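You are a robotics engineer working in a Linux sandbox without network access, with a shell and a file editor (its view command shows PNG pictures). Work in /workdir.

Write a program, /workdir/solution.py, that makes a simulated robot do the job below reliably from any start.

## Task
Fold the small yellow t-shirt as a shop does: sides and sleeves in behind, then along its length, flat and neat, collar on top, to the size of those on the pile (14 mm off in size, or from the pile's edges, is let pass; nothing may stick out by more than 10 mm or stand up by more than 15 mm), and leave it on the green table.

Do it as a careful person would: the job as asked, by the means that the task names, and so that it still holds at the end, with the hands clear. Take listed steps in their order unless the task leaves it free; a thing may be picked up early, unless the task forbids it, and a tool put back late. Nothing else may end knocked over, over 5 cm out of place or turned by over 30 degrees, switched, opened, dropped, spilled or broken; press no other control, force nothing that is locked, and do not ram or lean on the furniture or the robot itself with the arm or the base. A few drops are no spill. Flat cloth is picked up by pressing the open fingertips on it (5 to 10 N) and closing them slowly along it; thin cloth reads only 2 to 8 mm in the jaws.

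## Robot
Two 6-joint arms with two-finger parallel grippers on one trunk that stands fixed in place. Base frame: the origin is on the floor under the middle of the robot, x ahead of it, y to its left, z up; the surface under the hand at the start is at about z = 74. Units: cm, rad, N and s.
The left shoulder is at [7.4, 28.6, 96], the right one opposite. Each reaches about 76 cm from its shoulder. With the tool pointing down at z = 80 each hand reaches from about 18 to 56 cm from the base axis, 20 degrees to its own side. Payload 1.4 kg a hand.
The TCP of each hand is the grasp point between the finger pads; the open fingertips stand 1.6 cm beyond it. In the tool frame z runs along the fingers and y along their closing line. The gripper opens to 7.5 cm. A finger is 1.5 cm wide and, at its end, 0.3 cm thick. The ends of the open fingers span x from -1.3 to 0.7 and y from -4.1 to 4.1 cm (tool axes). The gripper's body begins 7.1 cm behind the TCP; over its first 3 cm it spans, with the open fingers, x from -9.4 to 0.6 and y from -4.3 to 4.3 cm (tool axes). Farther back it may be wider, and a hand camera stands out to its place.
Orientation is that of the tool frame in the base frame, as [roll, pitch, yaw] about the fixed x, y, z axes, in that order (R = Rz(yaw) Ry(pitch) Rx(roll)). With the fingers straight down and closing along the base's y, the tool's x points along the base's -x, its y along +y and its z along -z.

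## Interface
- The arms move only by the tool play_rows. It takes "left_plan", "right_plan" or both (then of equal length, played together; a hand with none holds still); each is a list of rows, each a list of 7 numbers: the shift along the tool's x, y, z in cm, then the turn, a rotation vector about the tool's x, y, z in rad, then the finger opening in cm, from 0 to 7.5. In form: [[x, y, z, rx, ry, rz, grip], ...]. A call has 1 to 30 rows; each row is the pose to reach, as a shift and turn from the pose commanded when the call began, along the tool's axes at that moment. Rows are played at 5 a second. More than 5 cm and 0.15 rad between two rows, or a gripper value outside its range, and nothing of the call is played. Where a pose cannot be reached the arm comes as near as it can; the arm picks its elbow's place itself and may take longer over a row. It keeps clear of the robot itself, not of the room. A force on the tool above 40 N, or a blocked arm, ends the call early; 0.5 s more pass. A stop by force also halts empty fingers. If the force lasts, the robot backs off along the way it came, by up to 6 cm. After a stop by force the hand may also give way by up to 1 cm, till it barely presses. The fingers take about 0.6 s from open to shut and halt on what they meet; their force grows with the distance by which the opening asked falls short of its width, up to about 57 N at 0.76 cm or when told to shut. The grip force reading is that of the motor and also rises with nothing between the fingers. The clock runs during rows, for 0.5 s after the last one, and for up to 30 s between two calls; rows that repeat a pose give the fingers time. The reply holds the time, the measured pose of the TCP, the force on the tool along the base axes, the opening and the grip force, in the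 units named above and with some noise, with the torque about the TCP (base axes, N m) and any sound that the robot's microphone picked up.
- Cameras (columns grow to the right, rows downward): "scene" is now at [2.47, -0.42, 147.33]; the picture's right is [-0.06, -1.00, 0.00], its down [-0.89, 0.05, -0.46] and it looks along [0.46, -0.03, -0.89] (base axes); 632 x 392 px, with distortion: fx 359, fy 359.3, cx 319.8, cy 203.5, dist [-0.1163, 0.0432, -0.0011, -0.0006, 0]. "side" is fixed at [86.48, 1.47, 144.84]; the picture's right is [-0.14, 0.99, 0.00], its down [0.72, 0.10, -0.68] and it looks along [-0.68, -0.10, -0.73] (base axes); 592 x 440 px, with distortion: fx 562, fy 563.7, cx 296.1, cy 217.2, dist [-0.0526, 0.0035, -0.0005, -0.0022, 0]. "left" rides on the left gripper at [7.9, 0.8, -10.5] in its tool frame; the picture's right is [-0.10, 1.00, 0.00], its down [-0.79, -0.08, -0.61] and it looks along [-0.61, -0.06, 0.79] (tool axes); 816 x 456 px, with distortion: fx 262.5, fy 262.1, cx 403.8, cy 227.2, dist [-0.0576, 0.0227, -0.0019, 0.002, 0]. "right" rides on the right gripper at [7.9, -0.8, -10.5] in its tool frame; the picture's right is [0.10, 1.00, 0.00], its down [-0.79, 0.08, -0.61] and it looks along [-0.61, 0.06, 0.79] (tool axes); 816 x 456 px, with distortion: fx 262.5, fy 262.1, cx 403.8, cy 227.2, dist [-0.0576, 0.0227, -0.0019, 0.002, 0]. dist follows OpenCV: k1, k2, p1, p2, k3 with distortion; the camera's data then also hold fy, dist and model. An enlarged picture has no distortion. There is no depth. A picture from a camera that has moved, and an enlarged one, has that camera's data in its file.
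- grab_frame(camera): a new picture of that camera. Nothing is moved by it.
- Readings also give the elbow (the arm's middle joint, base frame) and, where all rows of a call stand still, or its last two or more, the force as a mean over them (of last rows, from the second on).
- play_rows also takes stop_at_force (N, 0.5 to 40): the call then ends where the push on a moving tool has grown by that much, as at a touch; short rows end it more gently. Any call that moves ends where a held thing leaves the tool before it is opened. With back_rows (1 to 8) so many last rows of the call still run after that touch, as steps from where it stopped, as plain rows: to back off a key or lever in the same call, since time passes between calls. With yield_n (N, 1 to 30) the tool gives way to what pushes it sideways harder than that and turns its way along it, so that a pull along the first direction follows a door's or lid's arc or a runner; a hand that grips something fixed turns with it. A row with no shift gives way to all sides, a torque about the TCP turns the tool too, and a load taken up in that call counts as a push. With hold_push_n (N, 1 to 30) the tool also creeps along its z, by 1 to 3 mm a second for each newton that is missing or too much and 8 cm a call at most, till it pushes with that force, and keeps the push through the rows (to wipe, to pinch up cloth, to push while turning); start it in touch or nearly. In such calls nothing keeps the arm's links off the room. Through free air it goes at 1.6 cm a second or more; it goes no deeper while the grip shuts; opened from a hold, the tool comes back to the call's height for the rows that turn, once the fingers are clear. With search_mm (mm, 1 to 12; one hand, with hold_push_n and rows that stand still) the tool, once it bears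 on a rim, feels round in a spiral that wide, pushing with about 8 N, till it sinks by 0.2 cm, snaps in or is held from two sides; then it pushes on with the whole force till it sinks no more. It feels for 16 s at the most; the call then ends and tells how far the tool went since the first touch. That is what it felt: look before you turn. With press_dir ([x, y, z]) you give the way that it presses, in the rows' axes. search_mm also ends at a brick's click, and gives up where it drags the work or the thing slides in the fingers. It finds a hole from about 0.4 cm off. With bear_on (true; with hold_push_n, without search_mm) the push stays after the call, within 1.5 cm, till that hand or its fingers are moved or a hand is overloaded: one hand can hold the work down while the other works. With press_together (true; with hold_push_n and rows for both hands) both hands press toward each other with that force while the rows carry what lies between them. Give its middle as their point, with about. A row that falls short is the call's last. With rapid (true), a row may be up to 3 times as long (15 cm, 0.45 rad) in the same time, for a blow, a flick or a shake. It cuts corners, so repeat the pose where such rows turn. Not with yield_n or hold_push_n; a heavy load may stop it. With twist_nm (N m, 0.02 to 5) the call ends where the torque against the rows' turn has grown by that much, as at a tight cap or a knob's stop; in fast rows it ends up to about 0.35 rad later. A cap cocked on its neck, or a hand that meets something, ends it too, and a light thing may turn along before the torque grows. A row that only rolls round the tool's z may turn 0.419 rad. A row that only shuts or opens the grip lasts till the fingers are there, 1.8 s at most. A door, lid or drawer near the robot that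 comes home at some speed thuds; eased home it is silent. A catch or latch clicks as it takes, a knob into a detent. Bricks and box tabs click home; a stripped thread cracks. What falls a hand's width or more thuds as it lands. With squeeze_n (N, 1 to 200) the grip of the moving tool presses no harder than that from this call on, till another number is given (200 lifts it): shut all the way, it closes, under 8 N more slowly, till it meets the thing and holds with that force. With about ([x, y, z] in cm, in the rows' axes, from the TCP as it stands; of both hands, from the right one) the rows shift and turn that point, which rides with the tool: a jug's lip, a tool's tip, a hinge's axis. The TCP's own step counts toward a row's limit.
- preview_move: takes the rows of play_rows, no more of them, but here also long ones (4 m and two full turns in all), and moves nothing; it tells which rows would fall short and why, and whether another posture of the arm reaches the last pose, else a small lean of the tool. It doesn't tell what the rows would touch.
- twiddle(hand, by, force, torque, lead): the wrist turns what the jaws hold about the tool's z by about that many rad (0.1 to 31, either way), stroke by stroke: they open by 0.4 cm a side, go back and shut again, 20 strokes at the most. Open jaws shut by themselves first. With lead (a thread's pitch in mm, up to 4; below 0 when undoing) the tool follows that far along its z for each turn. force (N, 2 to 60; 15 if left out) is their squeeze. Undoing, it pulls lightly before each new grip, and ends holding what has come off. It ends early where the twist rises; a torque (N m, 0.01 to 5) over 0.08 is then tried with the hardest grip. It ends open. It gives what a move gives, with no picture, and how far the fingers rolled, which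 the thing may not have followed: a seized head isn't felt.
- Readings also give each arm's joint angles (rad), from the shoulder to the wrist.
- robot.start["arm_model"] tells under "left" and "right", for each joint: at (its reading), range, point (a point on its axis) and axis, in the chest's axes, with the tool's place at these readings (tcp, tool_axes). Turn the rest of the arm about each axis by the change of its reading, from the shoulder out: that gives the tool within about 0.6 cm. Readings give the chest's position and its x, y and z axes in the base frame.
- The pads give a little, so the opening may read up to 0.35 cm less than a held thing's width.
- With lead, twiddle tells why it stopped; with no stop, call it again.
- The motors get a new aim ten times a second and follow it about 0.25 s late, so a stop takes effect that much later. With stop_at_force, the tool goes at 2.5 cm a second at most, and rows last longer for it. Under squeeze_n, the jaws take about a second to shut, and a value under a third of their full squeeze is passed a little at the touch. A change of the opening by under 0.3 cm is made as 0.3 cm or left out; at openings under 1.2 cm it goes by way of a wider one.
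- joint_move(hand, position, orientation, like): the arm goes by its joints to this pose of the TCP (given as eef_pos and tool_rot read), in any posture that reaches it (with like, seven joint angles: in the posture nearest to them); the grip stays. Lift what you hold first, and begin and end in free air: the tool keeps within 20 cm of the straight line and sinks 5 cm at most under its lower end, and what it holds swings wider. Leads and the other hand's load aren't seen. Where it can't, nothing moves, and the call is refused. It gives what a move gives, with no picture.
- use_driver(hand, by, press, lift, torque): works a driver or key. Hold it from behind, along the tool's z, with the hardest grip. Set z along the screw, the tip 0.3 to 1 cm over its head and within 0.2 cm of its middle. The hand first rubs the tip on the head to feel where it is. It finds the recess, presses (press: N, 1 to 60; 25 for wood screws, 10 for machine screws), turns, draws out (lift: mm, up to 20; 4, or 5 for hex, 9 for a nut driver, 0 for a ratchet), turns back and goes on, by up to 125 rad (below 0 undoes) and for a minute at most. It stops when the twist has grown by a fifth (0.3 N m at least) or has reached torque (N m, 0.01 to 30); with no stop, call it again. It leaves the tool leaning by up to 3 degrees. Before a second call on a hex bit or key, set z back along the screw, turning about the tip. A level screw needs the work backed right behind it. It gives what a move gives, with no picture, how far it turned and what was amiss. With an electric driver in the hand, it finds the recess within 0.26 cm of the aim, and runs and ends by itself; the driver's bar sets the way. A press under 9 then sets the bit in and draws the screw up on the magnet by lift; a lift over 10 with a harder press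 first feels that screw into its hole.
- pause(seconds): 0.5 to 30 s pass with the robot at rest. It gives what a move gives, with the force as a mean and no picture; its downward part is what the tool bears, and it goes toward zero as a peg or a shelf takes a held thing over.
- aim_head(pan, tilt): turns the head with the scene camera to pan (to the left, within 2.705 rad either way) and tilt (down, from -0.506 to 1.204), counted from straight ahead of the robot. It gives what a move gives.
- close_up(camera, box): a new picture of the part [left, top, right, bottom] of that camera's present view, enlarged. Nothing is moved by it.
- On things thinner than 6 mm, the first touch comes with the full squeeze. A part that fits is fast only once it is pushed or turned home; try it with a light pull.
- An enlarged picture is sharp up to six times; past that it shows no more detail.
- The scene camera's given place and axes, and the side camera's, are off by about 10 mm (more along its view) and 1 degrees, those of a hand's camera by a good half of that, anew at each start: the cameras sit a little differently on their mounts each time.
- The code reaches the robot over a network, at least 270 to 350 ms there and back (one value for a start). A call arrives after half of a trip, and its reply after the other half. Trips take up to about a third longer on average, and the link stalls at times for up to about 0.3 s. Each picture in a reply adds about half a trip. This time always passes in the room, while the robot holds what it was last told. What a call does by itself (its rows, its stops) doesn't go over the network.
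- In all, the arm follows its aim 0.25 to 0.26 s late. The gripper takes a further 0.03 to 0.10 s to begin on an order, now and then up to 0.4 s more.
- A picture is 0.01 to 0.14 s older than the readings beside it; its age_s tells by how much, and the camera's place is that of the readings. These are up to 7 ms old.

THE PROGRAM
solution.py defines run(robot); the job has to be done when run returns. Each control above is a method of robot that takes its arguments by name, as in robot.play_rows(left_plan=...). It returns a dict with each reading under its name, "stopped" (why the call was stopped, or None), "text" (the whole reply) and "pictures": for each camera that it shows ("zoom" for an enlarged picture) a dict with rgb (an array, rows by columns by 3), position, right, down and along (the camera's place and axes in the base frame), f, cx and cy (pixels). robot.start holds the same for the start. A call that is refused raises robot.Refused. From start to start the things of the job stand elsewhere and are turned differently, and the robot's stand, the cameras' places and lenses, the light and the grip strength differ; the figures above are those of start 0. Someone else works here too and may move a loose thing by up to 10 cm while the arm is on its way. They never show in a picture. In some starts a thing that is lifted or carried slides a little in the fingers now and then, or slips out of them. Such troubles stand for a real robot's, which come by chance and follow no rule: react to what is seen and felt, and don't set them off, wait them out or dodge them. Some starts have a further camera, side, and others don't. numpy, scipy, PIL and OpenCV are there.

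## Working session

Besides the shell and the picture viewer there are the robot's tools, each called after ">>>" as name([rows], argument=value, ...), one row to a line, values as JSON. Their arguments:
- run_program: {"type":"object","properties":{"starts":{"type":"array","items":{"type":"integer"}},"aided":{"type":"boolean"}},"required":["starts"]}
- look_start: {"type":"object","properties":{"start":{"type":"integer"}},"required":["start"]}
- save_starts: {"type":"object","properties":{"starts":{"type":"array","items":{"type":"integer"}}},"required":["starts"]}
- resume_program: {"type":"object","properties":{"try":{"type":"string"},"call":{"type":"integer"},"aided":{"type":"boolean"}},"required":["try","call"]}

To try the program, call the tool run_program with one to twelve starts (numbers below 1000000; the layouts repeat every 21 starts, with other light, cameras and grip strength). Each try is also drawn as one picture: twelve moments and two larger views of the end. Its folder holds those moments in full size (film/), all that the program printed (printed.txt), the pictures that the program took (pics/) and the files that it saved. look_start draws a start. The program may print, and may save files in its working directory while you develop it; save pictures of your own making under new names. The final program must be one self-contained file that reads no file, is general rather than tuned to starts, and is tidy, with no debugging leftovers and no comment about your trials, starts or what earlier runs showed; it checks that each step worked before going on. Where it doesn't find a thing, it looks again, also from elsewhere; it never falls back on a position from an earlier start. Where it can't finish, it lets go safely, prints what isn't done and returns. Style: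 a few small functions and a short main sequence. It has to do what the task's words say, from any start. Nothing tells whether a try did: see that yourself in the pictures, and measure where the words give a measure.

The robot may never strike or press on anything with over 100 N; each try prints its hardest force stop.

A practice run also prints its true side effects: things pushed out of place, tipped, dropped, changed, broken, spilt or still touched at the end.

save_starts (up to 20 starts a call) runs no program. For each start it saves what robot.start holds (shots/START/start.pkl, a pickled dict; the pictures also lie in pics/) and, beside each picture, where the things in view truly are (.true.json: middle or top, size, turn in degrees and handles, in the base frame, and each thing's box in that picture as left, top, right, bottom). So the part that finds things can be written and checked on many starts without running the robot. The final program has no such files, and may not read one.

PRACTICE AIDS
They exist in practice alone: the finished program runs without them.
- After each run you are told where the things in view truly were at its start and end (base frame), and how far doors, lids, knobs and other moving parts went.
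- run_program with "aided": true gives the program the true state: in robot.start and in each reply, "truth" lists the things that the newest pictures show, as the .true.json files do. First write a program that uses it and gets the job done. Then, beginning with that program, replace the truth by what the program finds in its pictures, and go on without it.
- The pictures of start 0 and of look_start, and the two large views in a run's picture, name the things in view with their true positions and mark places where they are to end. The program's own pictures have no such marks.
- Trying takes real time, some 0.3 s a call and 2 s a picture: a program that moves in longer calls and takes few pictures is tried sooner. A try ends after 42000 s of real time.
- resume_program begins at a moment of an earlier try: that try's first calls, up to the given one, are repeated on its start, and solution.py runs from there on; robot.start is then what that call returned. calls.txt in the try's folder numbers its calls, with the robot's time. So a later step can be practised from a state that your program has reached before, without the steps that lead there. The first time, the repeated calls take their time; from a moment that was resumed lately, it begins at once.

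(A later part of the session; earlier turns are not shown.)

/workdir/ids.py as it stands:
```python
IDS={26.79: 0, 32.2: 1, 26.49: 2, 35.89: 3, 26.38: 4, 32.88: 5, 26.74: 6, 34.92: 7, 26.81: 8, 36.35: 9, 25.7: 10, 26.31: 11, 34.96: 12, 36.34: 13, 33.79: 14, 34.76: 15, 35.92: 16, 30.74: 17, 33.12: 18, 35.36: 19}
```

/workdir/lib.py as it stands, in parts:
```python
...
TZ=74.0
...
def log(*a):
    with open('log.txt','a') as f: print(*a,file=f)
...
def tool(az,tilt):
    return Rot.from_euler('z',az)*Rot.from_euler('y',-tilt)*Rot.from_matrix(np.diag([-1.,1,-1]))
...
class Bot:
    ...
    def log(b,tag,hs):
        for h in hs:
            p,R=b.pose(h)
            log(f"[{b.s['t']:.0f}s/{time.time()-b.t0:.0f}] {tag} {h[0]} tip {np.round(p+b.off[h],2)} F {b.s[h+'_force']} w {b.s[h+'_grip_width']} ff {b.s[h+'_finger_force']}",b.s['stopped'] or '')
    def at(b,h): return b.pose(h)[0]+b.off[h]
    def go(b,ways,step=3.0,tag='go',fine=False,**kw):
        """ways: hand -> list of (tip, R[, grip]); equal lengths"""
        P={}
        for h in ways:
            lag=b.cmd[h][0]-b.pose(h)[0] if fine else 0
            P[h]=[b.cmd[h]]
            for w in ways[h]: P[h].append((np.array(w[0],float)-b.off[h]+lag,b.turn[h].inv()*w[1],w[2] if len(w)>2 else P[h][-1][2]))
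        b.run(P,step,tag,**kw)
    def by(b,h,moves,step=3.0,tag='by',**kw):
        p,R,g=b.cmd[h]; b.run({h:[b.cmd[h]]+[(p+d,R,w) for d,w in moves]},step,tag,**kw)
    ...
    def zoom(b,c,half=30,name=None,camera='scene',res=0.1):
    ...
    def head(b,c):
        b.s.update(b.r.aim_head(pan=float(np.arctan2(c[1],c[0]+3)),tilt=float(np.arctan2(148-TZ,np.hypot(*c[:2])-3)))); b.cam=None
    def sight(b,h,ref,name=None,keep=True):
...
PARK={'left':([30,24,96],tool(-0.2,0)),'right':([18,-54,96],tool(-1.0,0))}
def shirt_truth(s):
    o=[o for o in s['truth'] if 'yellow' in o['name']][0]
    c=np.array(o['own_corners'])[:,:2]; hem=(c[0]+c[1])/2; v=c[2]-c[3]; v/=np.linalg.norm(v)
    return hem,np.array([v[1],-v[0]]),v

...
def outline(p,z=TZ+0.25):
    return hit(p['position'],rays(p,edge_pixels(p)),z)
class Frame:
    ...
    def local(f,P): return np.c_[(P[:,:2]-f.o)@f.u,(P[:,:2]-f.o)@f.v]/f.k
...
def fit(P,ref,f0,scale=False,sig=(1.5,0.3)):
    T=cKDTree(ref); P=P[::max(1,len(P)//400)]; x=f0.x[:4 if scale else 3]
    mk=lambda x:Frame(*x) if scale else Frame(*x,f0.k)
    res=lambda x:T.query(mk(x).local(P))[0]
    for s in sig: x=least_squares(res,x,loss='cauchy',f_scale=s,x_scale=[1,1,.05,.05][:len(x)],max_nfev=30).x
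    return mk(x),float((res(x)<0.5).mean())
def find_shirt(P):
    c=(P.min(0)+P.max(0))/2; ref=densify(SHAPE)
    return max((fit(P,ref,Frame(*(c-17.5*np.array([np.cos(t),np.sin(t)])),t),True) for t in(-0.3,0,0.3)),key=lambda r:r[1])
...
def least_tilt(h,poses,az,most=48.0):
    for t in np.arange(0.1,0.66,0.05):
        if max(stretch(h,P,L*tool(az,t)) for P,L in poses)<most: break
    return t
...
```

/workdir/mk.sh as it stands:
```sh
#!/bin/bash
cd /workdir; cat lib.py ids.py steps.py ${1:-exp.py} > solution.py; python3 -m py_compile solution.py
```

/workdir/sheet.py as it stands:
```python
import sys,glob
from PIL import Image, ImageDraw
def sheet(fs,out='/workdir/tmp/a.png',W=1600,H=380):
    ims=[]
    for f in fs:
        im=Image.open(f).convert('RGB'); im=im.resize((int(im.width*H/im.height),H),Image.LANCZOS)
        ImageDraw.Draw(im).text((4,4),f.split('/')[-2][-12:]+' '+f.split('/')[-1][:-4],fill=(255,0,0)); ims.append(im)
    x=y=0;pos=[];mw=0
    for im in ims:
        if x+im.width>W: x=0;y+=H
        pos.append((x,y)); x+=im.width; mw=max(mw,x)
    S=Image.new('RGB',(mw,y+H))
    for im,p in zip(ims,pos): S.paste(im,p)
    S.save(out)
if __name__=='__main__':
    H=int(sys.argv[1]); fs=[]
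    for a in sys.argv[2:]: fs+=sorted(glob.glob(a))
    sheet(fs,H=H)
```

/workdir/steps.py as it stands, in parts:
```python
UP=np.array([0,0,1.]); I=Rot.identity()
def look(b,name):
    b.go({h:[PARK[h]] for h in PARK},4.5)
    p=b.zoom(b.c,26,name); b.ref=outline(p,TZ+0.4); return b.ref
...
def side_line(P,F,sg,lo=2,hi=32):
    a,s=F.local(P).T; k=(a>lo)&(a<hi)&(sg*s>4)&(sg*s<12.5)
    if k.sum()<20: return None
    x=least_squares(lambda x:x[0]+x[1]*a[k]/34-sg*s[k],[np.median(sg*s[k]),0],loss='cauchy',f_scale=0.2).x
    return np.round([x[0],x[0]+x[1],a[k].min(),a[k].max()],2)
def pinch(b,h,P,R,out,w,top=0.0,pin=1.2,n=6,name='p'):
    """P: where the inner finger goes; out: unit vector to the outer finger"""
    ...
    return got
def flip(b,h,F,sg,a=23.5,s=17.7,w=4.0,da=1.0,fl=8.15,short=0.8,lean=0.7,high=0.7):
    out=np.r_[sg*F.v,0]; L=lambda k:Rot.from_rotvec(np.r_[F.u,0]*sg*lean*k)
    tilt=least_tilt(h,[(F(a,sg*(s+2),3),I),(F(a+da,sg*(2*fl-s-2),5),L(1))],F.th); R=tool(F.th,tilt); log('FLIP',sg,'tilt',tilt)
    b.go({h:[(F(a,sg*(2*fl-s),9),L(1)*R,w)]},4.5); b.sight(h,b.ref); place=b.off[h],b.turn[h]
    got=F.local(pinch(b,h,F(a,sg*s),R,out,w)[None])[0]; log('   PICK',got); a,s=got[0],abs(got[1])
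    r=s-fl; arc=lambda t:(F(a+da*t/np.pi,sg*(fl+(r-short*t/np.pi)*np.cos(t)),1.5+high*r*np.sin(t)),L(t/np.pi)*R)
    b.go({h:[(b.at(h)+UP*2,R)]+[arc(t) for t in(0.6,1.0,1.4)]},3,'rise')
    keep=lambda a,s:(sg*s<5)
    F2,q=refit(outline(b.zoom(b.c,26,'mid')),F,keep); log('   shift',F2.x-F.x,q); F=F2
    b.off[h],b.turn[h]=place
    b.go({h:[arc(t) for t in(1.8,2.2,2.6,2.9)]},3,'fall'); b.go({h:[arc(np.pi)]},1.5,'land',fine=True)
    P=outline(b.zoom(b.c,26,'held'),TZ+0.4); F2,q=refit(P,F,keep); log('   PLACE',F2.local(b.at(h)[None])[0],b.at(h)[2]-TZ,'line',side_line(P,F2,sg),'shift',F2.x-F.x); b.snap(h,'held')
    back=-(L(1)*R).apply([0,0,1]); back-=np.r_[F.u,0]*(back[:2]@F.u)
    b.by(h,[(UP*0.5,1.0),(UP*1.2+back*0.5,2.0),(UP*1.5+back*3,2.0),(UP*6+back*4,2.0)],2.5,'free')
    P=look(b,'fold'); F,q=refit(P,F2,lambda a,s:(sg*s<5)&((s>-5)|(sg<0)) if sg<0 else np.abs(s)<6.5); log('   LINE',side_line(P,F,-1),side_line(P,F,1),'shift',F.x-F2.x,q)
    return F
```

>>> run_program(starts=[1,2,8,15,19], aided=true)

```text
start 1: the program ran to its end; ended at 63 s after 43 calls; force stops 0; side effects: none; picture: runs/008_start1/film.png
truly, at the start (base frame, cm): green table top [59.0, -30.0, 74.0], turned -90.0 degrees; small yellow t-shirt middle [46.5, -22.3, 74.2], its own corners (two of the hem, then the upper outer ends) [[30.6, -38.5, 74.2], [26.4, -11.9, 74.5], [51.8, -0.3, 74.3], [58.4, -41.6, 74.3]], the middle of its top edge [62.3, -19.8, 74.2], 100% lying open
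truly, at the end (base frame, cm): green table top [59.0, -30.0, 74.0], turned -90.0 degrees; small yellow t-shirt middle [48.1, -20.2, 74.6], its own corners (two of the hem, then the upper outer ends) [[31.1, -26.0, 75.7], [30.5, -10.2, 74.7], [55.7, -15.0, 77.1], [55.9, -17.6, 76.0]], the middle of its top edge [63.4, -19.2, 74.2], 67% lying open; folded teal t-shirt middle [48.2, -60.0, 77.0], turned -94.0 degrees; folded white t-shirt middle [49.0, -61.3, 75.0], turned -96.0 degrees

start 2: the program ran to its end; ended at 63 s after 43 calls; force stops 0; side effects: none; picture: runs/008_start2/film.png
truly, at the start (base frame, cm): green table top [59.0, -30.0, 74.0], turned -90.0 degrees; small yellow t-shirt middle [49.4, -19.2, 74.2], its own corners (two of the hem, then the upper outer ends) [[28.6, -28.0, 74.2], [34.9, -1.8, 74.5], [62.9, -0.9, 74.3], [53.1, -41.6, 74.3]], the middle of its top edge [65.1, -23.0, 74.2], 100% lying open; folded teal t-shirt middle [40.6, -57.6, 77.0], turned -125.0 degrees
truly, at the end (base frame, cm): green table top [59.0, -30.0, 74.0], turned -90.0 degrees; small yellow t-shirt middle [51.5, -16.9, 74.7], its own corners (two of the hem, then the upper outer ends) [[35.2, -27.8, 74.2], [36.5, -2.0, 74.8], [58.6, -7.8, 76.9], [61.2, -17.7, 74.9]], the middle of its top edge [66.2, -20.8, 74.2], 76% lying open; folded teal t-shirt middle [40.6, -57.6, 77.0], turned -125.0 degrees; folded white t-shirt middle [40.7, -58.4, 75.0], turned -127.0 degrees

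start 8: the program ran to its end; ended at 64 s after 42 calls; force stops 0; side effects: none; picture: runs/008_start8/film.png
truly, at the start (base frame, cm): green table top [59.0, -30.0, 74.0], turned -90.0 degrees; small yellow t-shirt middle [47.7, -20.6, 74.2], its own corners (two of the hem, then the upper outer ends) [[27.5, -30.9, 74.2], [31.8, -4.4, 74.5], [59.7, -1.3, 74.3], [53.0, -42.6, 74.3]], the middle of its top edge [63.5, -23.1, 74.2], 100% lying open; folded teal t-shirt middle [39.5, -60.0, 77.0], turned -57.0 degrees; folded white t-shirt middle [40.5, -60.1, 75.0], turned -60.0 degrees
truly, at the end (base frame, cm): green table top [59.0, -30.0, 74.0], turned -90.0 degrees; small yellow t-shirt middle [49.3, -19.6, 74.6], its own corners (two of the hem, then the upper outer ends) [[33.5, -31.6, 74.2], [32.5, -6.6, 75.6], [56.4, -15.9, 77.2], [56.2, -24.2, 77.5]], the middle of its top edge [64.5, -22.8, 74.2], 72% lying open; folded teal t-shirt middle [39.5, -60.0, 77.0], turned -57.0 degrees; folded white t-shirt middle [40.5, -60.1, 75.0], turned -60.0 degrees

start 15: the program ran to its end; ended at 64 s after 44 calls; force stops 0; side effects: none; picture: runs/008_start15/film.png
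truly, at the start (base frame, cm): green table top [59.0, -20.0, 74.0], turned -90.0 degrees; small yellow t-shirt middle [45.2, -10.2, 74.2], its own corners (two of the hem, then the upper outer ends) [[28.9, -25.9, 74.2], [25.4, 0.8, 74.5], [51.1, 11.7, 74.3], [56.6, -29.7, 74.3]], the middle of its top edge [61.1, -8.1, 74.2], 100% lying open; folded teal t-shirt middle [38.4, -41.5, 77.0], turned -92.0 degrees; folded white t-shirt middle [39.2, -42.6, 75.0], turned -94.0 degrees
truly, at the end (base frame, cm): green table top [59.0, -20.0, 74.0], turned -90.0 degrees; small yellow t-shirt middle [46.4, -7.9, 74.6], its own corners (two of the hem, then the upper outer ends) [[34.3, -23.0, 74.6], [27.0, 0.8, 75.1], [52.8, -2.6, 77.3], [54.5, -3.8, 75.7]], the middle of its top edge [62.0, -7.3, 74.2], 71% lying open; folded teal t-shirt middle [38.4, -41.5, 77.0], turned -92.0 degrees; folded white t-shirt middle [39.2, -42.6, 75.0], turned -94.0 degrees

start 19: the program ran to its end; ended at 63 s after 43 calls; force stops 0; side effects: none; picture: runs/008_start19/film.png
truly, at the start (base frame, cm): green table top [59.0, -20.0, 74.0], turned -90.0 degrees; small yellow t-shirt middle [46.1, -10.9, 74.2], its own corners (two of the hem, then the upper outer ends) [[27.8, -24.3, 74.2], [27.9, 2.6, 74.5], [54.9, 10.0, 74.3], [54.8, -31.8, 74.3]], the middle of its top edge [62.1, -11.0, 74.2], 100% lying open; folded teal t-shirt middle [45.8, -46.3, 77.0], turned -70.0 degrees; folded white t-shirt middle [46.9, -46.2, 75.0], turned -73.0 degrees
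truly, at the end (base frame, cm): green table top [59.0, -20.0, 74.0], turned -90.0 degrees; small yellow t-shirt middle [46.5, -9.4, 74.7], its own corners (two of the hem, then the upper outer ends) [[28.6, -16.7, 75.4], [28.5, -2.5, 75.7], [50.3, -1.3, 75.9], [51.3, -11.6, 76.9]], the middle of its top edge [62.4, -9.9, 74.2], 68% lying open; folded teal t-shirt middle [45.8, -46.3, 77.0], turned -70.0 degrees; folded white t-shirt middle [46.9, -46.2, 75.0], turned -73.0 degrees
```

```bash
cd /workdir; for s in 1 2 8 15 19; do echo == $s; grep -E 'FLIP|PICK|PLACE|LINE|shift|!|shut' runs/008_start$s/log.txt | cut -c1-200; done; python3 sheet.py 310 'runs/008_start*/v*fold.png'
```

```text
== 1
FLIP -1 tilt 0.30000000000000004
[20s/210] shut r tip [ 57.64 -41.4   74.71] F [-0.2, -2.4, 9.2] w 0.22 ff 54.1 
   PICK [ 23.94 -17.86]
   shift [ 0.91 -1.55  0.02  0.  ] 1.0
   PLACE [24.76  0.43] 1.7430119340843646 line None shift [ 0.24 -0.12  0.02  0.  ]
   LINE [ 7.81  8.28  2.19 31.92] None shift [-0.42  0.1  -0.02  0.  ] 0.9877750611246944
FLIP 1 tilt 0.40000000000000013
[48s/714] shut r tip [52.42 -4.29 74.38] F [-0.8, 2.6, 8.0] w 0.21 ff 54.0 
   PICK [24.11 17.89]
   shift [ 0.32  8.04 -0.03  0.  ] 0.7004608294930875
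   PLACE [24.53 -0.41] 1.37610356193143 line [ 8.22  1.73  2.15 31.89] shift [ 0.5   0.89 -0.05  0.  ]
   LINE [13.87 10.45 14.58 31.86] [ 7.87  5.32  2.02 31.99] shift [ 0.42  0.23 -0.09  0.  ] 0.3672566371681416
== 2
FLIP -1 tilt 0.6500000000000001
[21s/166] shut r tip [ 51.09 -38.27  74.07] F [-0.6, -0.6, 5.0] w 0.23 ff 10.5 
   PICK [ 24.57 -17.79]
   shift [ 0.35 -1.79  0.02  0.  ] 0.9797297297297297
   PLACE [26.28  0.22] 1.4513915608543613 line [12.26 -4.75  2.05 12.08] shift [ 0.32 -0.39  0.03  0.  ]
   LINE [ 6.2   8.75  2.09 31.79] None shift [-0.43  0.31 -0.02  0.  ] 0.9
FLIP 1 tilt 0.6500000000000001
[48s/652] shut r tip [59.48 -2.88 74.06] F [0.4, 2.0, 6.2] w 0.17 ff 55.7 
   PICK [24.59 18.38]
   shift [1.37 2.78 0.38 0.  ] 0.37987012987012986
   PLACE [28.55 -2.75] 1.5911392187395137 line [15.07 -0.8   4.53 22.83] shift [-1.9  -0.6   0.06  0.  ]
   LINE [11.78 10.61  2.02 11.75] [17.45 -0.08  4.3  31.79] shift [ 0.05 -1.9   0.05  0.  ] 0.1459227467811159
== 8
FLIP -1 tilt 0.6000000000000002
[21s/214] shut r tip [ 51.88 -39.44  74.29] F [-1.9, 0.0, 6.3] w 0.19 ff 50.4 
   PICK [ 23.69 -17.25]
   shift [ 0.58 -2.13  0.04  0.  ] 0.9883720930232558
   PLACE [24.18 -0.29] 1.4871352959581685 line None shift [ 0.3  -0.39  0.03  0.  ]
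   LINE [ 6.17  9.39  2.05 31.91] None shift [-0.37  0.2  -0.02  0.  ] 0.950561797752809
FLIP 1 tilt 0.5500000000000002
[48s/679] shut r tip [57.17 -3.99 74.33] F [0.7, 2.0, 5.7] w 0.19 ff 50.9 
   PICK [23.15 17.67]
   shift [1.1  2.85 0.2  0.  ] 0.3927392739273927
   PLACE [24.88 -1.17] 1.4603419844373917 line [10.47  2.42  2.05 29.1 ] shift [-0.73  0.28  0.01  0.  ]
   LINE [12.24 12.2  10.   14.14] [11.06  3.57  2.03 31.86] shift [ 0.13  0.08 -0.02  0.  ] 0.30414746543778803
== 15
FLIP -1 tilt 0.3500000000000001
[20s/204] shut r tip [ 52.36 -28.37  74.16] F [-0.2, -1.7, 9.6] w 0.24 ff 51.0 
   PICK [ 23.94 -17.79]
   shift [ 0.97 -1.55  0.01  0.  ] 0.9217391304347826
   PLACE [25.   0.6] 1.971596049414103 line [ 7.15  7.87  2.11 30.95] shift [ 0.15 -0.08  0.01  0.  ]
   LINE [ 7.15  7.9   2.01 31.88] None shift [-0.08  0.01 -0.    0.  ] 0.7710084033613446
FLIP 1 tilt 0.5000000000000001
[49s/707] shut r tip [47.93  8.08 73.67] F [-0.6, 1.4, 7.7] w 0.17 ff 50.7 
   PICK [24.36 18.23]
   shift [-0.37  5.6   0.14  0.  ] 0.4748427672955975
   PLACE [25.75 -1.82] 1.012678148536068 line [10.52  1.35  2.03 25.84] shift [-0.48 -0.94  0.05  0.  ]
   LINE None [10.44  1.42  2.02 26.33] shift [ 0.28  0.71 -0.02  0.  ] 0.1934156378600823
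== 19
FLIP -1 tilt 0.6500000000000001
[20s/187] shut r tip [ 50.58 -28.57  73.97] F [-1.6, -1.4, 5.2] w 0.16 ff 58.0 
   PICK [ 22.86 -17.44]
   shift [ 0.52 -1.24  0.02  0.  ] 0.9813664596273292
   PLACE [23.39  0.4 ] 1.5554944942342104 line [8.58 7.48 2.04 8.06] shift [ 0.08 -0.05  0.01  0.  ]
   LINE [ 8.87  7.28  2.12 31.98] None shift [-0.12  0.03 -0.01  0.  ] 0.9534412955465587
FLIP 1 tilt 0.6500000000000001
[48s/677] shut r tip [51.27  6.99 73.51] F [-0.6, 3.2, 6.1] w 0.2 ff 57.7 
   PICK [22.11 17.31]
   shift [0.   5.27 0.08 0.  ] 0.859375
   PLACE [22.6 -0.3] 1.2037777571196813 line [ 6.07  4.98  2.15 31.95] shift [-0.02  0.09 -0.    0.  ]
   LINE [13.05 11.72 14.76 26.59] [ 6.08  7.35  2.09 31.96] shift [ 0.33  0.04 -0.07  0.  ] 0.32212885154061627
```

View /workdir/tmp/a.png

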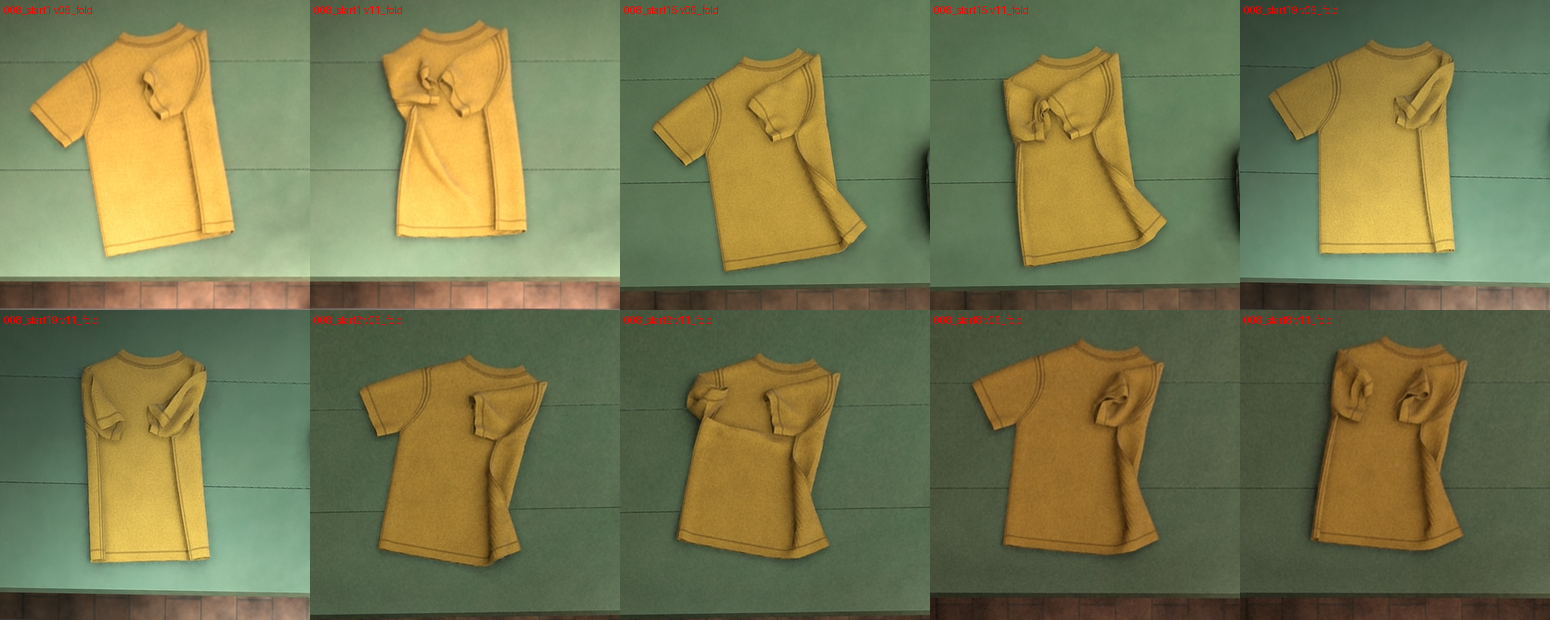

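```bash
cd /workdir; python3 sheet.py 290 'runs/008_start1/v0[2-5]*' 'runs/008_start15/v0[2-5]*' 'runs/008_start8/v0[2-5]*' 'runs/008_start1/v0[789]*'
```

```text
(no output)
```

View /workdir/tmp/a.png

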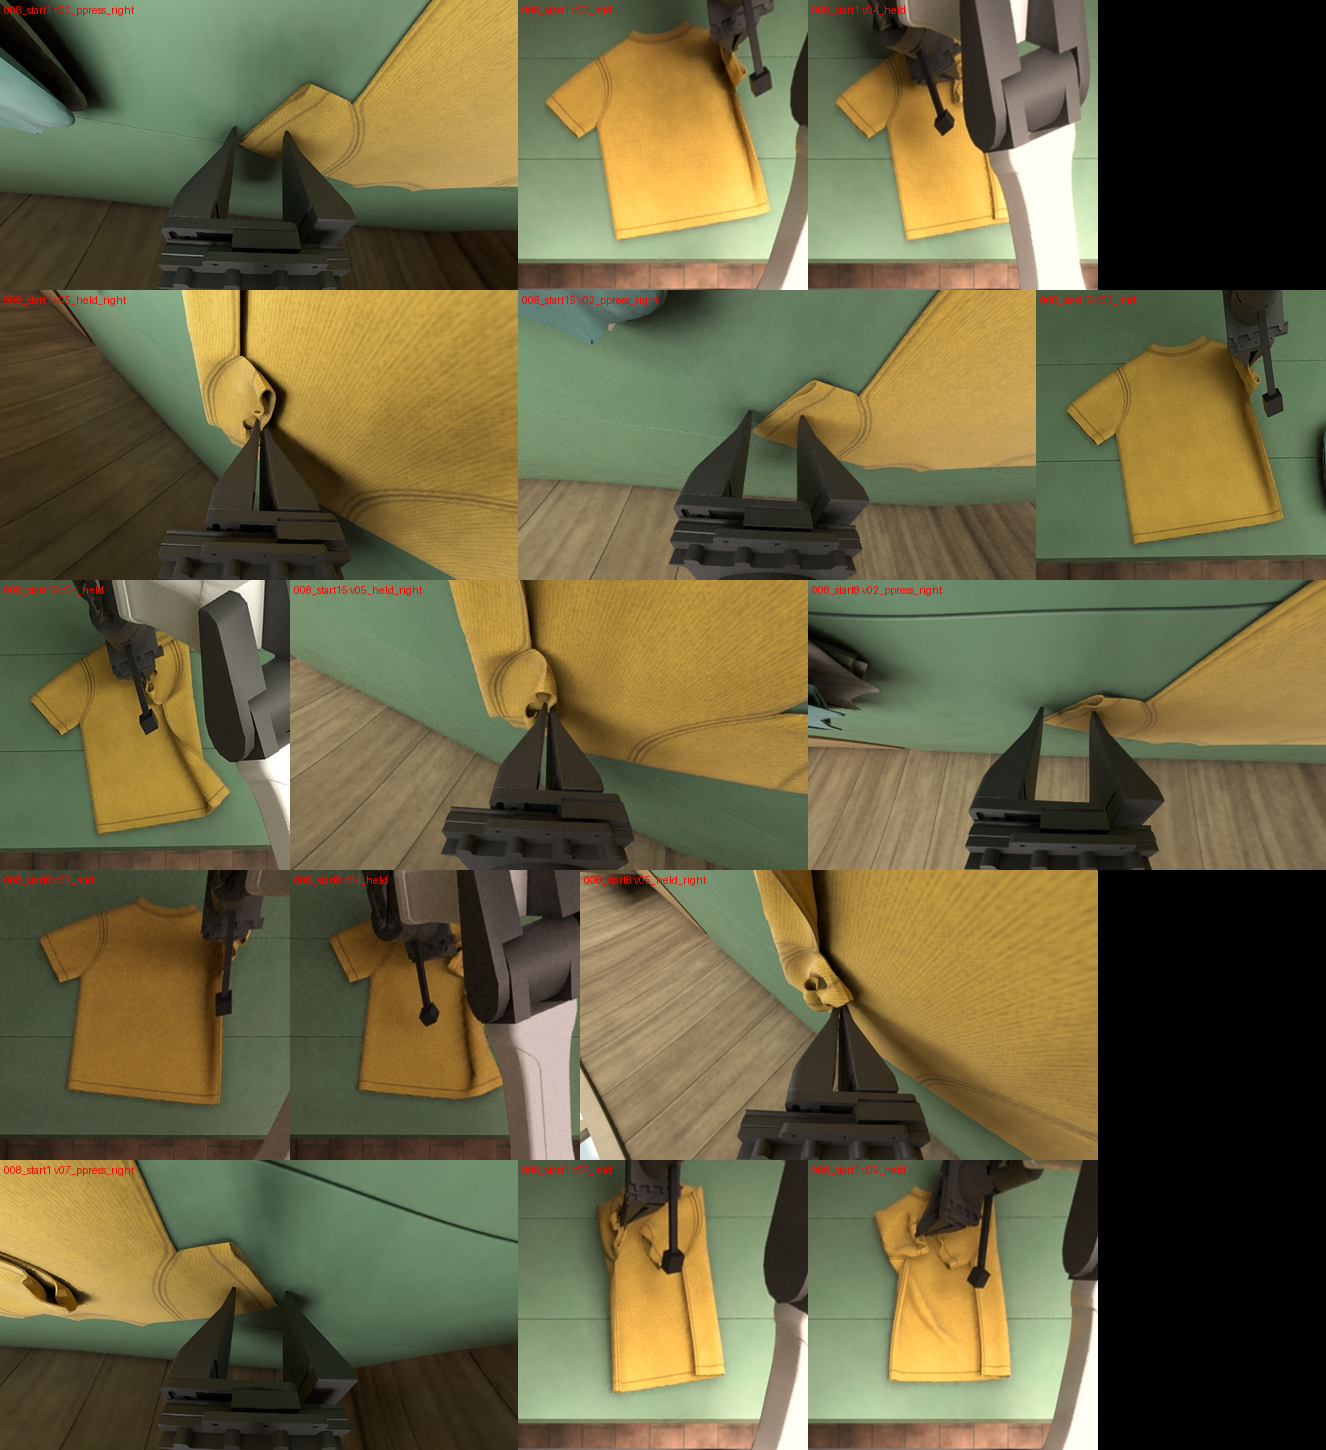

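```bash
cd /workdir
python3 - <<'EOF'
s=open('steps.py').read()
a=s.index('def flip')
s=s[:a]+'''def track(b,P,F,keep):
    ref=b.F.local(b.ref); ref=ref[keep(*ref.T)]; return fit(P[keep(*F.local(P).T)],ref,F,sig=(0.8,0.25))
def flip(b,h,F,sg,a=23.7,s=17.8,w=4.0,da=(0,0,0),fl=8.15,short=0.8,lean=0.45,high=0.7,pin=1.6,speed=3):
    b.F=F; out=np.r_[sg*F.v,0]; L=lambda k:Rot.from_rotvec(np.r_[F.u,0]*sg*lean*k)
    tilt=least_tilt(h,[(F(a,sg*(s+2),3),I),(F(a,sg*(2*fl-s-2),5),L(1))],F.th,49); R=tool(F.th,tilt); log('FLIP',sg,'tilt',round(tilt,2),a,s,da,high,pin)
    b.go({h:[(F(a,sg*(2*fl-s),9),L(1)*R,w)]},4.5); b.sight(h,b.ref); place=b.off[h],b.turn[h]
    got=F.local(pinch(b,h,F(a,sg*s),R,out,w,pin=pin)[None])[0]; a,s=got[0],abs(got[1])
    r=s-fl; arc=lambda t:(F(a+np.interp(t/np.pi,[0,.5,.8,1],[0,*da]),sg*(fl+(r-short*t/np.pi)*np.cos(t)),1.5+high*r*np.sin(t)),L(t/np.pi)*R)
    b.go({h:[(b.at(h)+UP*2,R)]+[arc(t) for t in(0.6,1.0,1.4)]},3,'rise')
    keep=lambda a,s:(sg*s<5)
    F2,q=track(b,outline(b.zoom(b.c,26),TZ+0.4),F,keep); log('   PICK',got,'shift',F2.x-F.x,round(q,2)); F=F2
    b.zoom(b.c,26,'mid',camera='side')
    b.off[h],b.turn[h]=place
    b.go({h:[arc(t) for t in(1.8,2.2,2.55)]},speed,'fall'); b.zoom(b.c,26,'late',camera='side')
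    b.go({h:[arc(2.85)]},speed,'fall'); b.go({h:[arc(np.pi)]},1.5,'land',fine=True); placed=b.at(h)
    back=-(L(1)*R).apply([0,0,1]); back-=np.r_[F.u,0]*(back[:2]@F.u)
    b.by(h,[(UP*0.5,1.0),(UP*1.2+back*0.5,2.0),(UP*1.5+back*3,2.0),(UP*6+back*4,2.0)],2.5,'free')
    b.go({h:[PARK[h]]},4.5); P=outline(b.zoom(b.c,26,'fold'),TZ+0.4); F2,q=track(b,P,F,keep); b.ref=P
    log('   PLACE',F2.local(placed[None])[0],round(placed[2]-TZ,1),'LINE',side_line(P,F2,sg),'shift',F2.x-F.x,round(q,2))
    return F2
'''
open('steps.py','w').write(s)
EOF
cat > exp.py <<'EOF'
def run(robot):
    b=Bot(robot); hem,u,v=shirt_truth(robot.start); b.c=hem+17*u; k=IDS[round(robot.start['left_eef_pos'][0],2)]
    b.head(b.c); F,q=find_shirt(look(b,'start')); log(F.x,q)
    h='right'; b.go({h:[(F(12,0,14),tool(F.th,0.1))]},4.5); b.sight(h,b.ref)
    i=[0,1,2,4,7,8,9,13,15,16,18,19].index(k)
    kw=[dict(da=(-1.2,-2.2,0)),dict(da=(-2.5,-3,0)),dict(high=1.0),dict(high=1.0,da=(-1.2,-2.2,0)),dict(high=1.25),dict(high=0.5,da=(-1.2,-2.2,0))][i//2]
    if i%2: kw.update(a=25.2,s=18.7)
    flip(b,h,F,-1,**kw)
EOF
./mk.sh
```

```text
(no output)
```

>>> run_program(starts=[0,1,2,4,7,8,9,13,15,16,18,19], aided=true)

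```text
start 0: the program ran to its end; ended at 38 s after 27 calls; force stops 0; side effects: none; picture: runs/009_start0/film.png
truly, at the start (base frame, cm): green table top [64.0, -30.0, 74.0], turned -90.0 degrees; small yellow t-shirt middle [52.1, -21.9, 74.2], its own corners (two of the hem, then the upper outer ends) [[35.4, -37.2, 74.2], [32.5, -10.4, 74.5], [58.6, -0.2, 74.3], [63.0, -41.7, 74.3]], the middle of its top edge [68.1, -20.2, 74.2], 100% lying open; folded teal t-shirt middle [41.4, -57.4, 77.0], turned -83.0 degrees; folded white t-shirt middle [42.6, -57.6, 75.0], turned -85.0 degrees
truly, at the end (base frame, cm): green table top [64.0, -30.0, 74.0], turned -90.0 degrees; small yellow t-shirt middle [52.0, -20.7, 74.4], its own corners (two of the hem, then the upper outer ends) [[35.0, -33.0, 75.4], [33.1, -11.5, 74.4], [58.7, -1.0, 74.3], [56.9, -17.9, 76.3]], the middle of its top edge [68.4, -20.9, 74.2], 83% lying open; folded teal t-shirt middle [41.4, -57.4, 77.0], turned -83.0 degrees; folded white t-shirt middle [42.6, -57.6, 75.0], turned -85.0 degrees

start 1: the program ran to its end; ended at 35 s after 26 calls; force stops 0; side effects: none; picture: runs/009_start1/film.png
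truly, at the start (base frame, cm): green table top [59.0, -30.0, 74.0], turned -90.0 degrees; small yellow t-shirt middle [46.5, -22.3, 74.2], its own corners (two of the hem, then the upper outer ends) [[30.6, -38.5, 74.2], [26.4, -11.9, 74.5], [51.8, -0.3, 74.3], [58.4, -41.6, 74.3]], the middle of its top edge [62.3, -19.8, 74.2], 100% lying open
truly, at the end (base frame, cm): green table top [59.0, -30.0, 74.0], turned -90.0 degrees; small yellow t-shirt middle [46.7, -20.9, 74.4], its own corners (two of the hem, then the upper outer ends) [[30.0, -31.6, 75.1], [27.1, -13.4, 74.4], [51.9, -1.1, 74.2], [54.4, -17.4, 75.2]], the middle of its top edge [63.0, -20.3, 74.2], 80% lying open; folded teal t-shirt middle [48.2, -60.0, 77.0], turned -94.0 degrees; folded white t-shirt middle [49.0, -61.3, 75.0], turned -96.0 degrees

start 2: the program ran to its end; ended at 35 s after 26 calls; force stops 0; side effects: none; picture: runs/009_start2/film.png
truly, at the start (base frame, cm): green table top [59.0, -30.0, 74.0], turned -90.0 degrees; small yellow t-shirt middle [49.4, -19.2, 74.2], its own corners (two of the hem, then the upper outer ends) [[28.6, -28.0, 74.2], [34.9, -1.8, 74.5], [62.9, -0.9, 74.3], [53.1, -41.6, 74.3]], the middle of its top edge [65.1, -23.0, 74.2], 100% lying open; folded teal t-shirt middle [40.6, -57.6, 77.0], turned -125.0 degrees
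truly, at the end (base frame, cm): green table top [59.0, -30.0, 74.0], turned -90.0 degrees; small yellow t-shirt middle [50.1, -17.9, 74.5], its own corners (two of the hem, then the upper outer ends) [[30.4, -22.7, 74.7], [35.1, -3.2, 74.4], [62.6, -1.7, 74.2], [56.0, -18.3, 77.4]], the middle of its top edge [65.3, -23.7, 74.2], 81% lying open; folded teal t-shirt middle [40.6, -57.6, 77.0], turned -125.0 degrees; folded white t-shirt middle [40.7, -58.4, 75.0], turned -127.0 degrees

start 4: the program ran to its end; ended at 39 s after 28 calls; force stops 0; side effects: none; picture: runs/009_start4/film.png
truly, at the start (base frame, cm): green table top [64.0, -30.0, 74.0], turned -90.0 degrees; small yellow t-shirt middle [49.0, -21.6, 74.2], its own corners (two of the hem, then the upper outer ends) [[32.2, -36.8, 74.2], [29.5, -10.1, 74.5], [55.5, 0.1, 74.3], [59.8, -41.5, 74.3]], the middle of its top edge [65.0, -19.9, 74.2], 100% lying open
truly, at the end (base frame, cm): green table top [64.0, -30.0, 74.0], turned -90.0 degrees; small yellow t-shirt middle [49.1, -20.4, 74.4], its own corners (two of the hem, then the upper outer ends) [[31.8, -32.2, 75.3], [30.1, -11.1, 74.4], [55.8, -0.7, 74.2], [55.1, -17.5, 76.1]], the middle of its top edge [65.4, -20.6, 74.2], 84% lying open; folded teal t-shirt middle [46.0, -59.9, 77.0], turned -71.0 degrees; folded white t-shirt middle [47.1, -59.9, 75.0], turned -74.0 degrees

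start 7: the program ran to its end; ended at 38 s after 26 calls; force stops 0; side effects: none; picture: runs/009_start7/film.png
truly, at the start (base frame, cm): green table top [64.0, -20.0, 74.0], turned -90.0 degrees; small yellow t-shirt middle [51.5, -11.9, 74.2], its own corners (two of the hem, then the upper outer ends) [[33.7, -25.9, 74.2], [32.8, 1.0, 74.5], [59.6, 9.3, 74.3], [60.9, -32.5, 74.3]], the middle of its top edge [67.5, -11.4, 74.2], 100% lying open
truly, at the end (base frame, cm): green table top [64.0, -20.0, 74.0], turned -90.0 degrees; small yellow t-shirt middle [52.0, -10.2, 74.5], its own corners (two of the hem, then the upper outer ends) [[38.7, -26.7, 74.3], [32.9, -0.6, 74.4], [59.3, 9.2, 74.3], [60.0, -7.6, 75.5]], the middle of its top edge [67.8, -11.3, 74.2], 84% lying open; folded teal t-shirt middle [46.0, -50.9, 77.0], turned -116.0 degrees; folded white t-shirt middle [46.3, -52.2, 75.0], turned -118.0 degrees

start 8: the program ran to its end; ended at 38 s after 26 calls; force stops 0; side effects: none; picture: runs/009_start8/film.png
truly, at the start (base frame, cm): green table top [59.0, -30.0, 74.0], turned -90.0 degrees; small yellow t-shirt middle [47.7, -20.6, 74.2], its own corners (two of the hem, then the upper outer ends) [[27.5, -30.9, 74.2], [31.8, -4.4, 74.5], [59.7, -1.3, 74.3], [53.0, -42.6, 74.3]], the middle of its top edge [63.5, -23.1, 74.2], 100% lying open; folded teal t-shirt middle [39.5, -60.0, 77.0], turned -57.0 degrees; folded white t-shirt middle [40.5, -60.1, 75.0], turned -60.0 degrees
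truly, at the end (base frame, cm): green table top [59.0, -30.0, 74.0], turned -90.0 degrees; small yellow t-shirt middle [48.8, -19.5, 74.5], its own corners (two of the hem, then the upper outer ends) [[32.6, -33.0, 74.3], [31.7, -6.3, 74.4], [59.3, -1.7, 74.3], [59.0, -21.5, 75.3]], the middle of its top edge [64.1, -23.4, 74.2], 84% lying open; folded teal t-shirt middle [39.5, -60.0, 77.0], turned -57.0 degrees; folded white t-shirt middle [40.5, -60.1, 75.0], turned -60.0 degrees

start 9: the program ran to its end; ended at 40 s after 27 calls; force stops 0; side effects: none; picture: runs/009_start9/film.png
truly, at the start (base frame, cm): green table top [64.0, -25.0, 74.0], turned -90.0 degrees; small yellow t-shirt middle [52.7, -15.9, 74.2], its own corners (two of the hem, then the upper outer ends) [[34.5, -29.4, 74.2], [34.4, -2.5, 74.5], [61.4, 5.0, 74.3], [61.5, -36.8, 74.3]], the middle of its top edge [68.7, -15.8, 74.2], 100% lying open
truly, at the end (base frame, cm): green table top [64.0, -25.0, 74.0], turned -90.0 degrees; small yellow t-shirt middle [53.4, -14.5, 74.5], its own corners (two of the hem, then the upper outer ends) [[39.2, -30.5, 74.3], [34.7, -4.4, 74.4], [60.9, 4.6, 74.3], [61.6, -12.2, 75.4]], the middle of its top edge [69.4, -15.8, 74.2], 83% lying open; folded teal t-shirt middle [46.3, -55.8, 77.0], turned -54.0 degrees; folded white t-shirt middle [47.3, -56.1, 75.0], turned -57.0 degrees

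start 13: the program ran to its end; ended at 40 s after 27 calls; force stops 0; side effects: none; picture: runs/009_start13/film.png
truly, at the start (base frame, cm): green table top [64.0, -20.0, 74.0], turned -90.0 degrees; small yellow t-shirt middle [54.9, -9.4, 74.2], its own corners (two of the hem, then the upper outer ends) [[35.6, -21.4, 74.2], [37.8, 5.4, 74.5], [65.2, 10.7, 74.3], [62.0, -31.0, 74.3]], the middle of its top edge [70.9, -10.7, 74.2], 100% lying open
truly, at the end (base frame, cm): green table top [64.0, -20.0, 74.0], turned -90.0 degrees; small yellow t-shirt middle [55.9, -7.9, 74.6], its own corners (two of the hem, then the upper outer ends) [[41.7, -22.3, 74.2], [38.0, 3.7, 74.4], [65.1, 10.2, 74.2], [63.9, -13.5, 76.5]], the middle of its top edge [71.5, -11.0, 74.2], 80% lying open; folded teal t-shirt middle [55.6, -51.1, 77.0], turned -79.0 degrees

start 15: the program ran to its end; ended at 37 s after 26 calls; force stops 0; side effects: none; picture: runs/009_start15/film.png
truly, at the start (base frame, cm): green table top [59.0, -20.0, 74.0], turned -90.0 degrees; small yellow t-shirt middle [45.2, -10.2, 74.2], its own corners (two of the hem, then the upper outer ends) [[28.9, -25.9, 74.2], [25.4, 0.8, 74.5], [51.1, 11.7, 74.3], [56.6, -29.7, 74.3]], the middle of its top edge [61.1, -8.1, 74.2], 100% lying open; folded teal t-shirt middle [38.4, -41.5, 77.0], turned -92.0 degrees; folded white t-shirt middle [39.2, -42.6, 75.0], turned -94.0 degrees
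truly, at the end (base frame, cm): green table top [59.0, -20.0, 74.0], turned -90.0 degrees; small yellow t-shirt middle [45.6, -8.5, 74.6], its own corners (two of the hem, then the upper outer ends) [[35.1, -25.8, 74.4], [25.9, -0.9, 74.4], [51.5, 10.7, 74.2], [50.7, -4.9, 76.0]], the middle of its top edge [61.4, -9.1, 74.2], 80% lying open; folded teal t-shirt middle [38.4, -41.5, 77.0], turned -92.0 degrees; folded white t-shirt middle [39.2, -42.6, 75.0], turned -94.0 degrees

start 16: the program ran to its end; ended at 39 s after 27 calls; force stops 0; side effects: none; picture: runs/009_start16/film.png
truly, at the start (base frame, cm): green table top [64.0, -20.0, 74.0], turned -90.0 degrees; small yellow t-shirt middle [50.0, -11.8, 74.2], its own corners (two of the hem, then the upper outer ends) [[31.6, -25.1, 74.2], [31.9, 1.9, 74.5], [59.0, 9.0, 74.3], [58.5, -32.8, 74.3]], the middle of its top edge [66.0, -12.0, 74.2], 100% lying open
truly, at the end (base frame, cm): green table top [64.0, -20.0, 74.0], turned -90.0 degrees; small yellow t-shirt middle [51.6, -10.9, 74.7], its own corners (two of the hem, then the upper outer ends) [[39.3, -27.9, 74.8], [32.2, -2.0, 74.4], [58.8, 8.0, 74.2], [60.7, -9.7, 75.8]], the middle of its top edge [66.9, -12.6, 74.2], 79% lying open; folded teal t-shirt middle [49.3, -50.8, 77.0], turned -101.0 degrees; folded white t-shirt middle [49.9, -52.6, 75.0], turned -104.0 degrees

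start 18: the program ran to its end; ended at 38 s after 27 calls; force stops 0; side effects: none; picture: runs/009_start18/film.png
truly, at the start (base frame, cm): green table top [64.0, -15.0, 74.0], turned -90.0 degrees; small yellow t-shirt middle [53.3, -7.4, 74.2], its own corners (two of the hem, then the upper outer ends) [[34.7, -20.3, 74.2], [35.5, 6.6, 74.5], [62.7, 13.2, 74.3], [61.4, -28.6, 74.3]], the middle of its top edge [69.3, -7.9, 74.2], 100% lying open
truly, at the end (base frame, cm): green table top [64.0, -15.0, 74.0], turned -90.0 degrees; small yellow t-shirt middle [53.7, -6.0, 74.5], its own corners (two of the hem, then the upper outer ends) [[35.4, -14.9, 75.2], [35.5, 5.3, 74.4], [62.4, 13.1, 74.3], [62.2, -11.5, 76.2]], the middle of its top edge [69.7, -7.7, 74.2], 83% lying open; folded teal t-shirt middle [43.8, -46.0, 77.0], turned -85.0 degrees; folded white t-shirt middle [44.9, -46.5, 75.0], turned -87.0 degrees

start 19: the program ran to its end; ended at 37 s after 27 calls; force stops 0; side effects: none; picture: runs/009_start19/film.png
truly, at the start (base frame, cm): green table top [59.0, -20.0, 74.0], turned -90.0 degrees; small yellow t-shirt middle [46.1, -10.9, 74.2], its own corners (two of the hem, then the upper outer ends) [[27.8, -24.3, 74.2], [27.9, 2.6, 74.5], [54.9, 10.0, 74.3], [54.8, -31.8, 74.3]], the middle of its top edge [62.1, -11.0, 74.2], 100% lying open; folded teal t-shirt middle [45.8, -46.3, 77.0], turned -70.0 degrees; folded white t-shirt middle [46.9, -46.2, 75.0], turned -73.0 degrees
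truly, at the end (base frame, cm): green table top [59.0, -20.0, 74.0], turned -90.0 degrees; small yellow t-shirt middle [46.9, -9.6, 74.5], its own corners (two of the hem, then the upper outer ends) [[29.6, -19.0, 74.7], [28.3, 0.6, 74.5], [54.5, 9.4, 74.2], [55.1, -7.7, 76.1]], the middle of its top edge [63.0, -11.0, 74.2], 80% lying open; folded teal t-shirt middle [45.8, -46.3, 77.0], turned -70.0 degrees; folded white t-shirt middle [46.9, -46.2, 75.0], turned -73.0 degrees
```

```bash
cd /workdir; L=""; for s in 0 1 2 4 7 8 9 13 15 16 18 19; do echo == $s $(grep -E 'FLIP|PICK|PLACE|!' runs/009_start$s/log.txt | cut -c1-200); L="$L runs/009_start$s/v*fold.png"; done; python3 sheet.py 390 $L
```

```text
== 0 FLIP -1 tilt 0.3 23.7 17.8 (-1.2, -2.2, 0) 0.7 1.6 PICK [ 24.29 -17.84] shift [ 0.51 -1.19 0.01 0. ] 1.0 PLACE [24.51 0.68] 1.9 LINE [10.88 6.71 2.05 32. ] shift [-0.03 0.01 -0. 0. ] 1.0
== 1 FLIP -1 tilt 0.35 25.2 18.7 (-1.2, -2.2, 0) 0.7 1.6 PICK [ 25.79 -18.9 ] shift [ 0.98 -1.52 0.03 0. ] 1.0 PLACE [26.17 1.8 ] 1.8 LINE [ 8.74 7.07 2.1 31.9 ] shift [-0.01 -0.01 -0. 0. ] 1.0
== 2 FLIP -1 tilt 0.5 23.7 17.8 (-2.5, -3, 0) 0.7 1.6 PICK [ 24.56 -17.83] shift [ 0.21 -1.43 0.02 0. ] 1.0 PLACE [24.47 0.87] 1.6 LINE [ 9.09 6.71 2.05 31.89] shift [-0. -0.02 0. 0. ] 1.0
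== 4 FLIP -1 tilt 0.3 25.2 18.7 (-2.5, -3, 0) 0.7 1.6 PICK [ 26.11 -19.14] shift [ 0.6 -1.1 0.01 0. ] 1.0 ! ["right hand out of reach, approached as far as the arm can: row 7 (row 7: the arm can't take that pose from this posture; short by 0.6 cm and 0.0 rad)"] PLACE [26.32 2.19] 1.8 LINE [10.68 7.19 2.04 31.81] shift [-0.01 0. -0. 0. ] 1.0
== 7 FLIP -1 tilt 0.6 23.7 17.8 (0, 0, 0) 1.0 1.6 PICK [ 24.91 -17.85] shift [ 0.54 -1.04 0.03 0. ] 1.0 PLACE [24.85 0.7 ] 1.7 LINE [11.54 7.11 2.07 32. ] shift [ 0.17 -0.3 0.01 0. ] 0.94
== 8 FLIP -1 tilt 0.5 25.2 18.7 (0, 0, 0) 1.0 1.6 PICK [ 26.44 -18.69] shift [ 0.58 -1.97 0.05 0. ] 1.0 PLACE [26.39 1.61] 1.6 LINE [11.29 6.84 2.03 31.86] shift [-0.01 -0.03 0. 0. ] 0.97
== 9 FLIP -1 tilt 0.6 23.7 17.8 (-1.2, -2.2, 0) 1.0 1.6 PICK [ 25.21 -17.88] shift [ 0.83 -1.84 0.05 0. ] 1.0 PLACE [25.1 0.73] 1.5 LINE [ 8.28 7.36 2.03 31.98] shift [ 0.01 -0.03 0. 0. ] 1.0
== 13 FLIP -1 tilt 0.65 25.2 18.7 (-1.2, -2.2, 0) 1.0 1.6 ! ['right hand out of reach, approached as far as the arm can: row 1 (row 1: joint 4 at its end (1 is at the shoulder); short by 2.1 cm and 0.122 rad)'] PICK [ 26.53 -18.55] shift [ 0.71 -1.71 0.04 0. ] 1.0 ! ['right hand out of reach, approached as far as the arm can: row 1 (row 1: the arm is stretched; short by 1.5 cm and 0.017 rad)'] ! ['right hand out of reach, approached as far as the arm can: row 1 (row 1: the arm is stretched; short by 0.8 cm and 0.017 rad)'] ! ['right hand out of reach, approached as far as the arm can: row 2 (row 2: the arm is stretched; short by 0.8 cm and 0.0 rad)'] PLACE [24.58 -0.04] 7.1 LINE [ 5.94 6.44 2.03 31.92] shift [-0. 0. -0. 0.] 0.98
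== 15 FLIP -1 tilt 0.35 23.7 17.8 (0, 0, 0) 1.25 1.6 PICK [ 24.17 -17.68] shift [ 0.74 -1.49 0.02 0. ] 0.97 PLACE [24.22 0.74] 1.5 LINE [10.62 5.77 2.02 31.93] shift [ 0.04 -0.06 0. 0. ] 0.89
== 16 FLIP -1 tilt 0.6 25.2 18.7 (0, 0, 0) 1.25 1.6 PICK [ 26.84 -18.68] shift [ 1.21 -3.01 0.08 0. ] 0.89 PLACE [27.04 1.72] 1.7 LINE [ 8.1 6.62 2.79 31.88] shift [-0.1 0.04 -0. 0. ] 0.76
== 18 FLIP -1 tilt 0.65 23.7 17.8 (-1.2, -2.2, 0) 0.5 1.6 ! ["right hand out of reach, approached as far as the arm can: row 6 (row 6: the arm can't take that pose from this posture; short by 1.8 cm and 0.087 rad)"] PICK [ 25.14 -17.61] shift [ 0.52 -1.17 0.04 0. ] 1.0 PLACE [25.2 0.63] 2.0 LINE [ 9.92 7.61 2.09 31.93] shift [-0. -0.01 0. 0. ] 1.0
== 19 FLIP -1 tilt 0.6 25.2 18.7 (-1.2, -2.2, 0) 0.5 1.6 PICK [ 27.04 -18.87] shift [ 0.95 -2.19 0.06 0. ] 1.0 PLACE [27.14 1.86] 1.5 LINE [ 7.89 7.75 2.06 31.85] shift [ 0.01 0. -0. 0. ] 1.0
```

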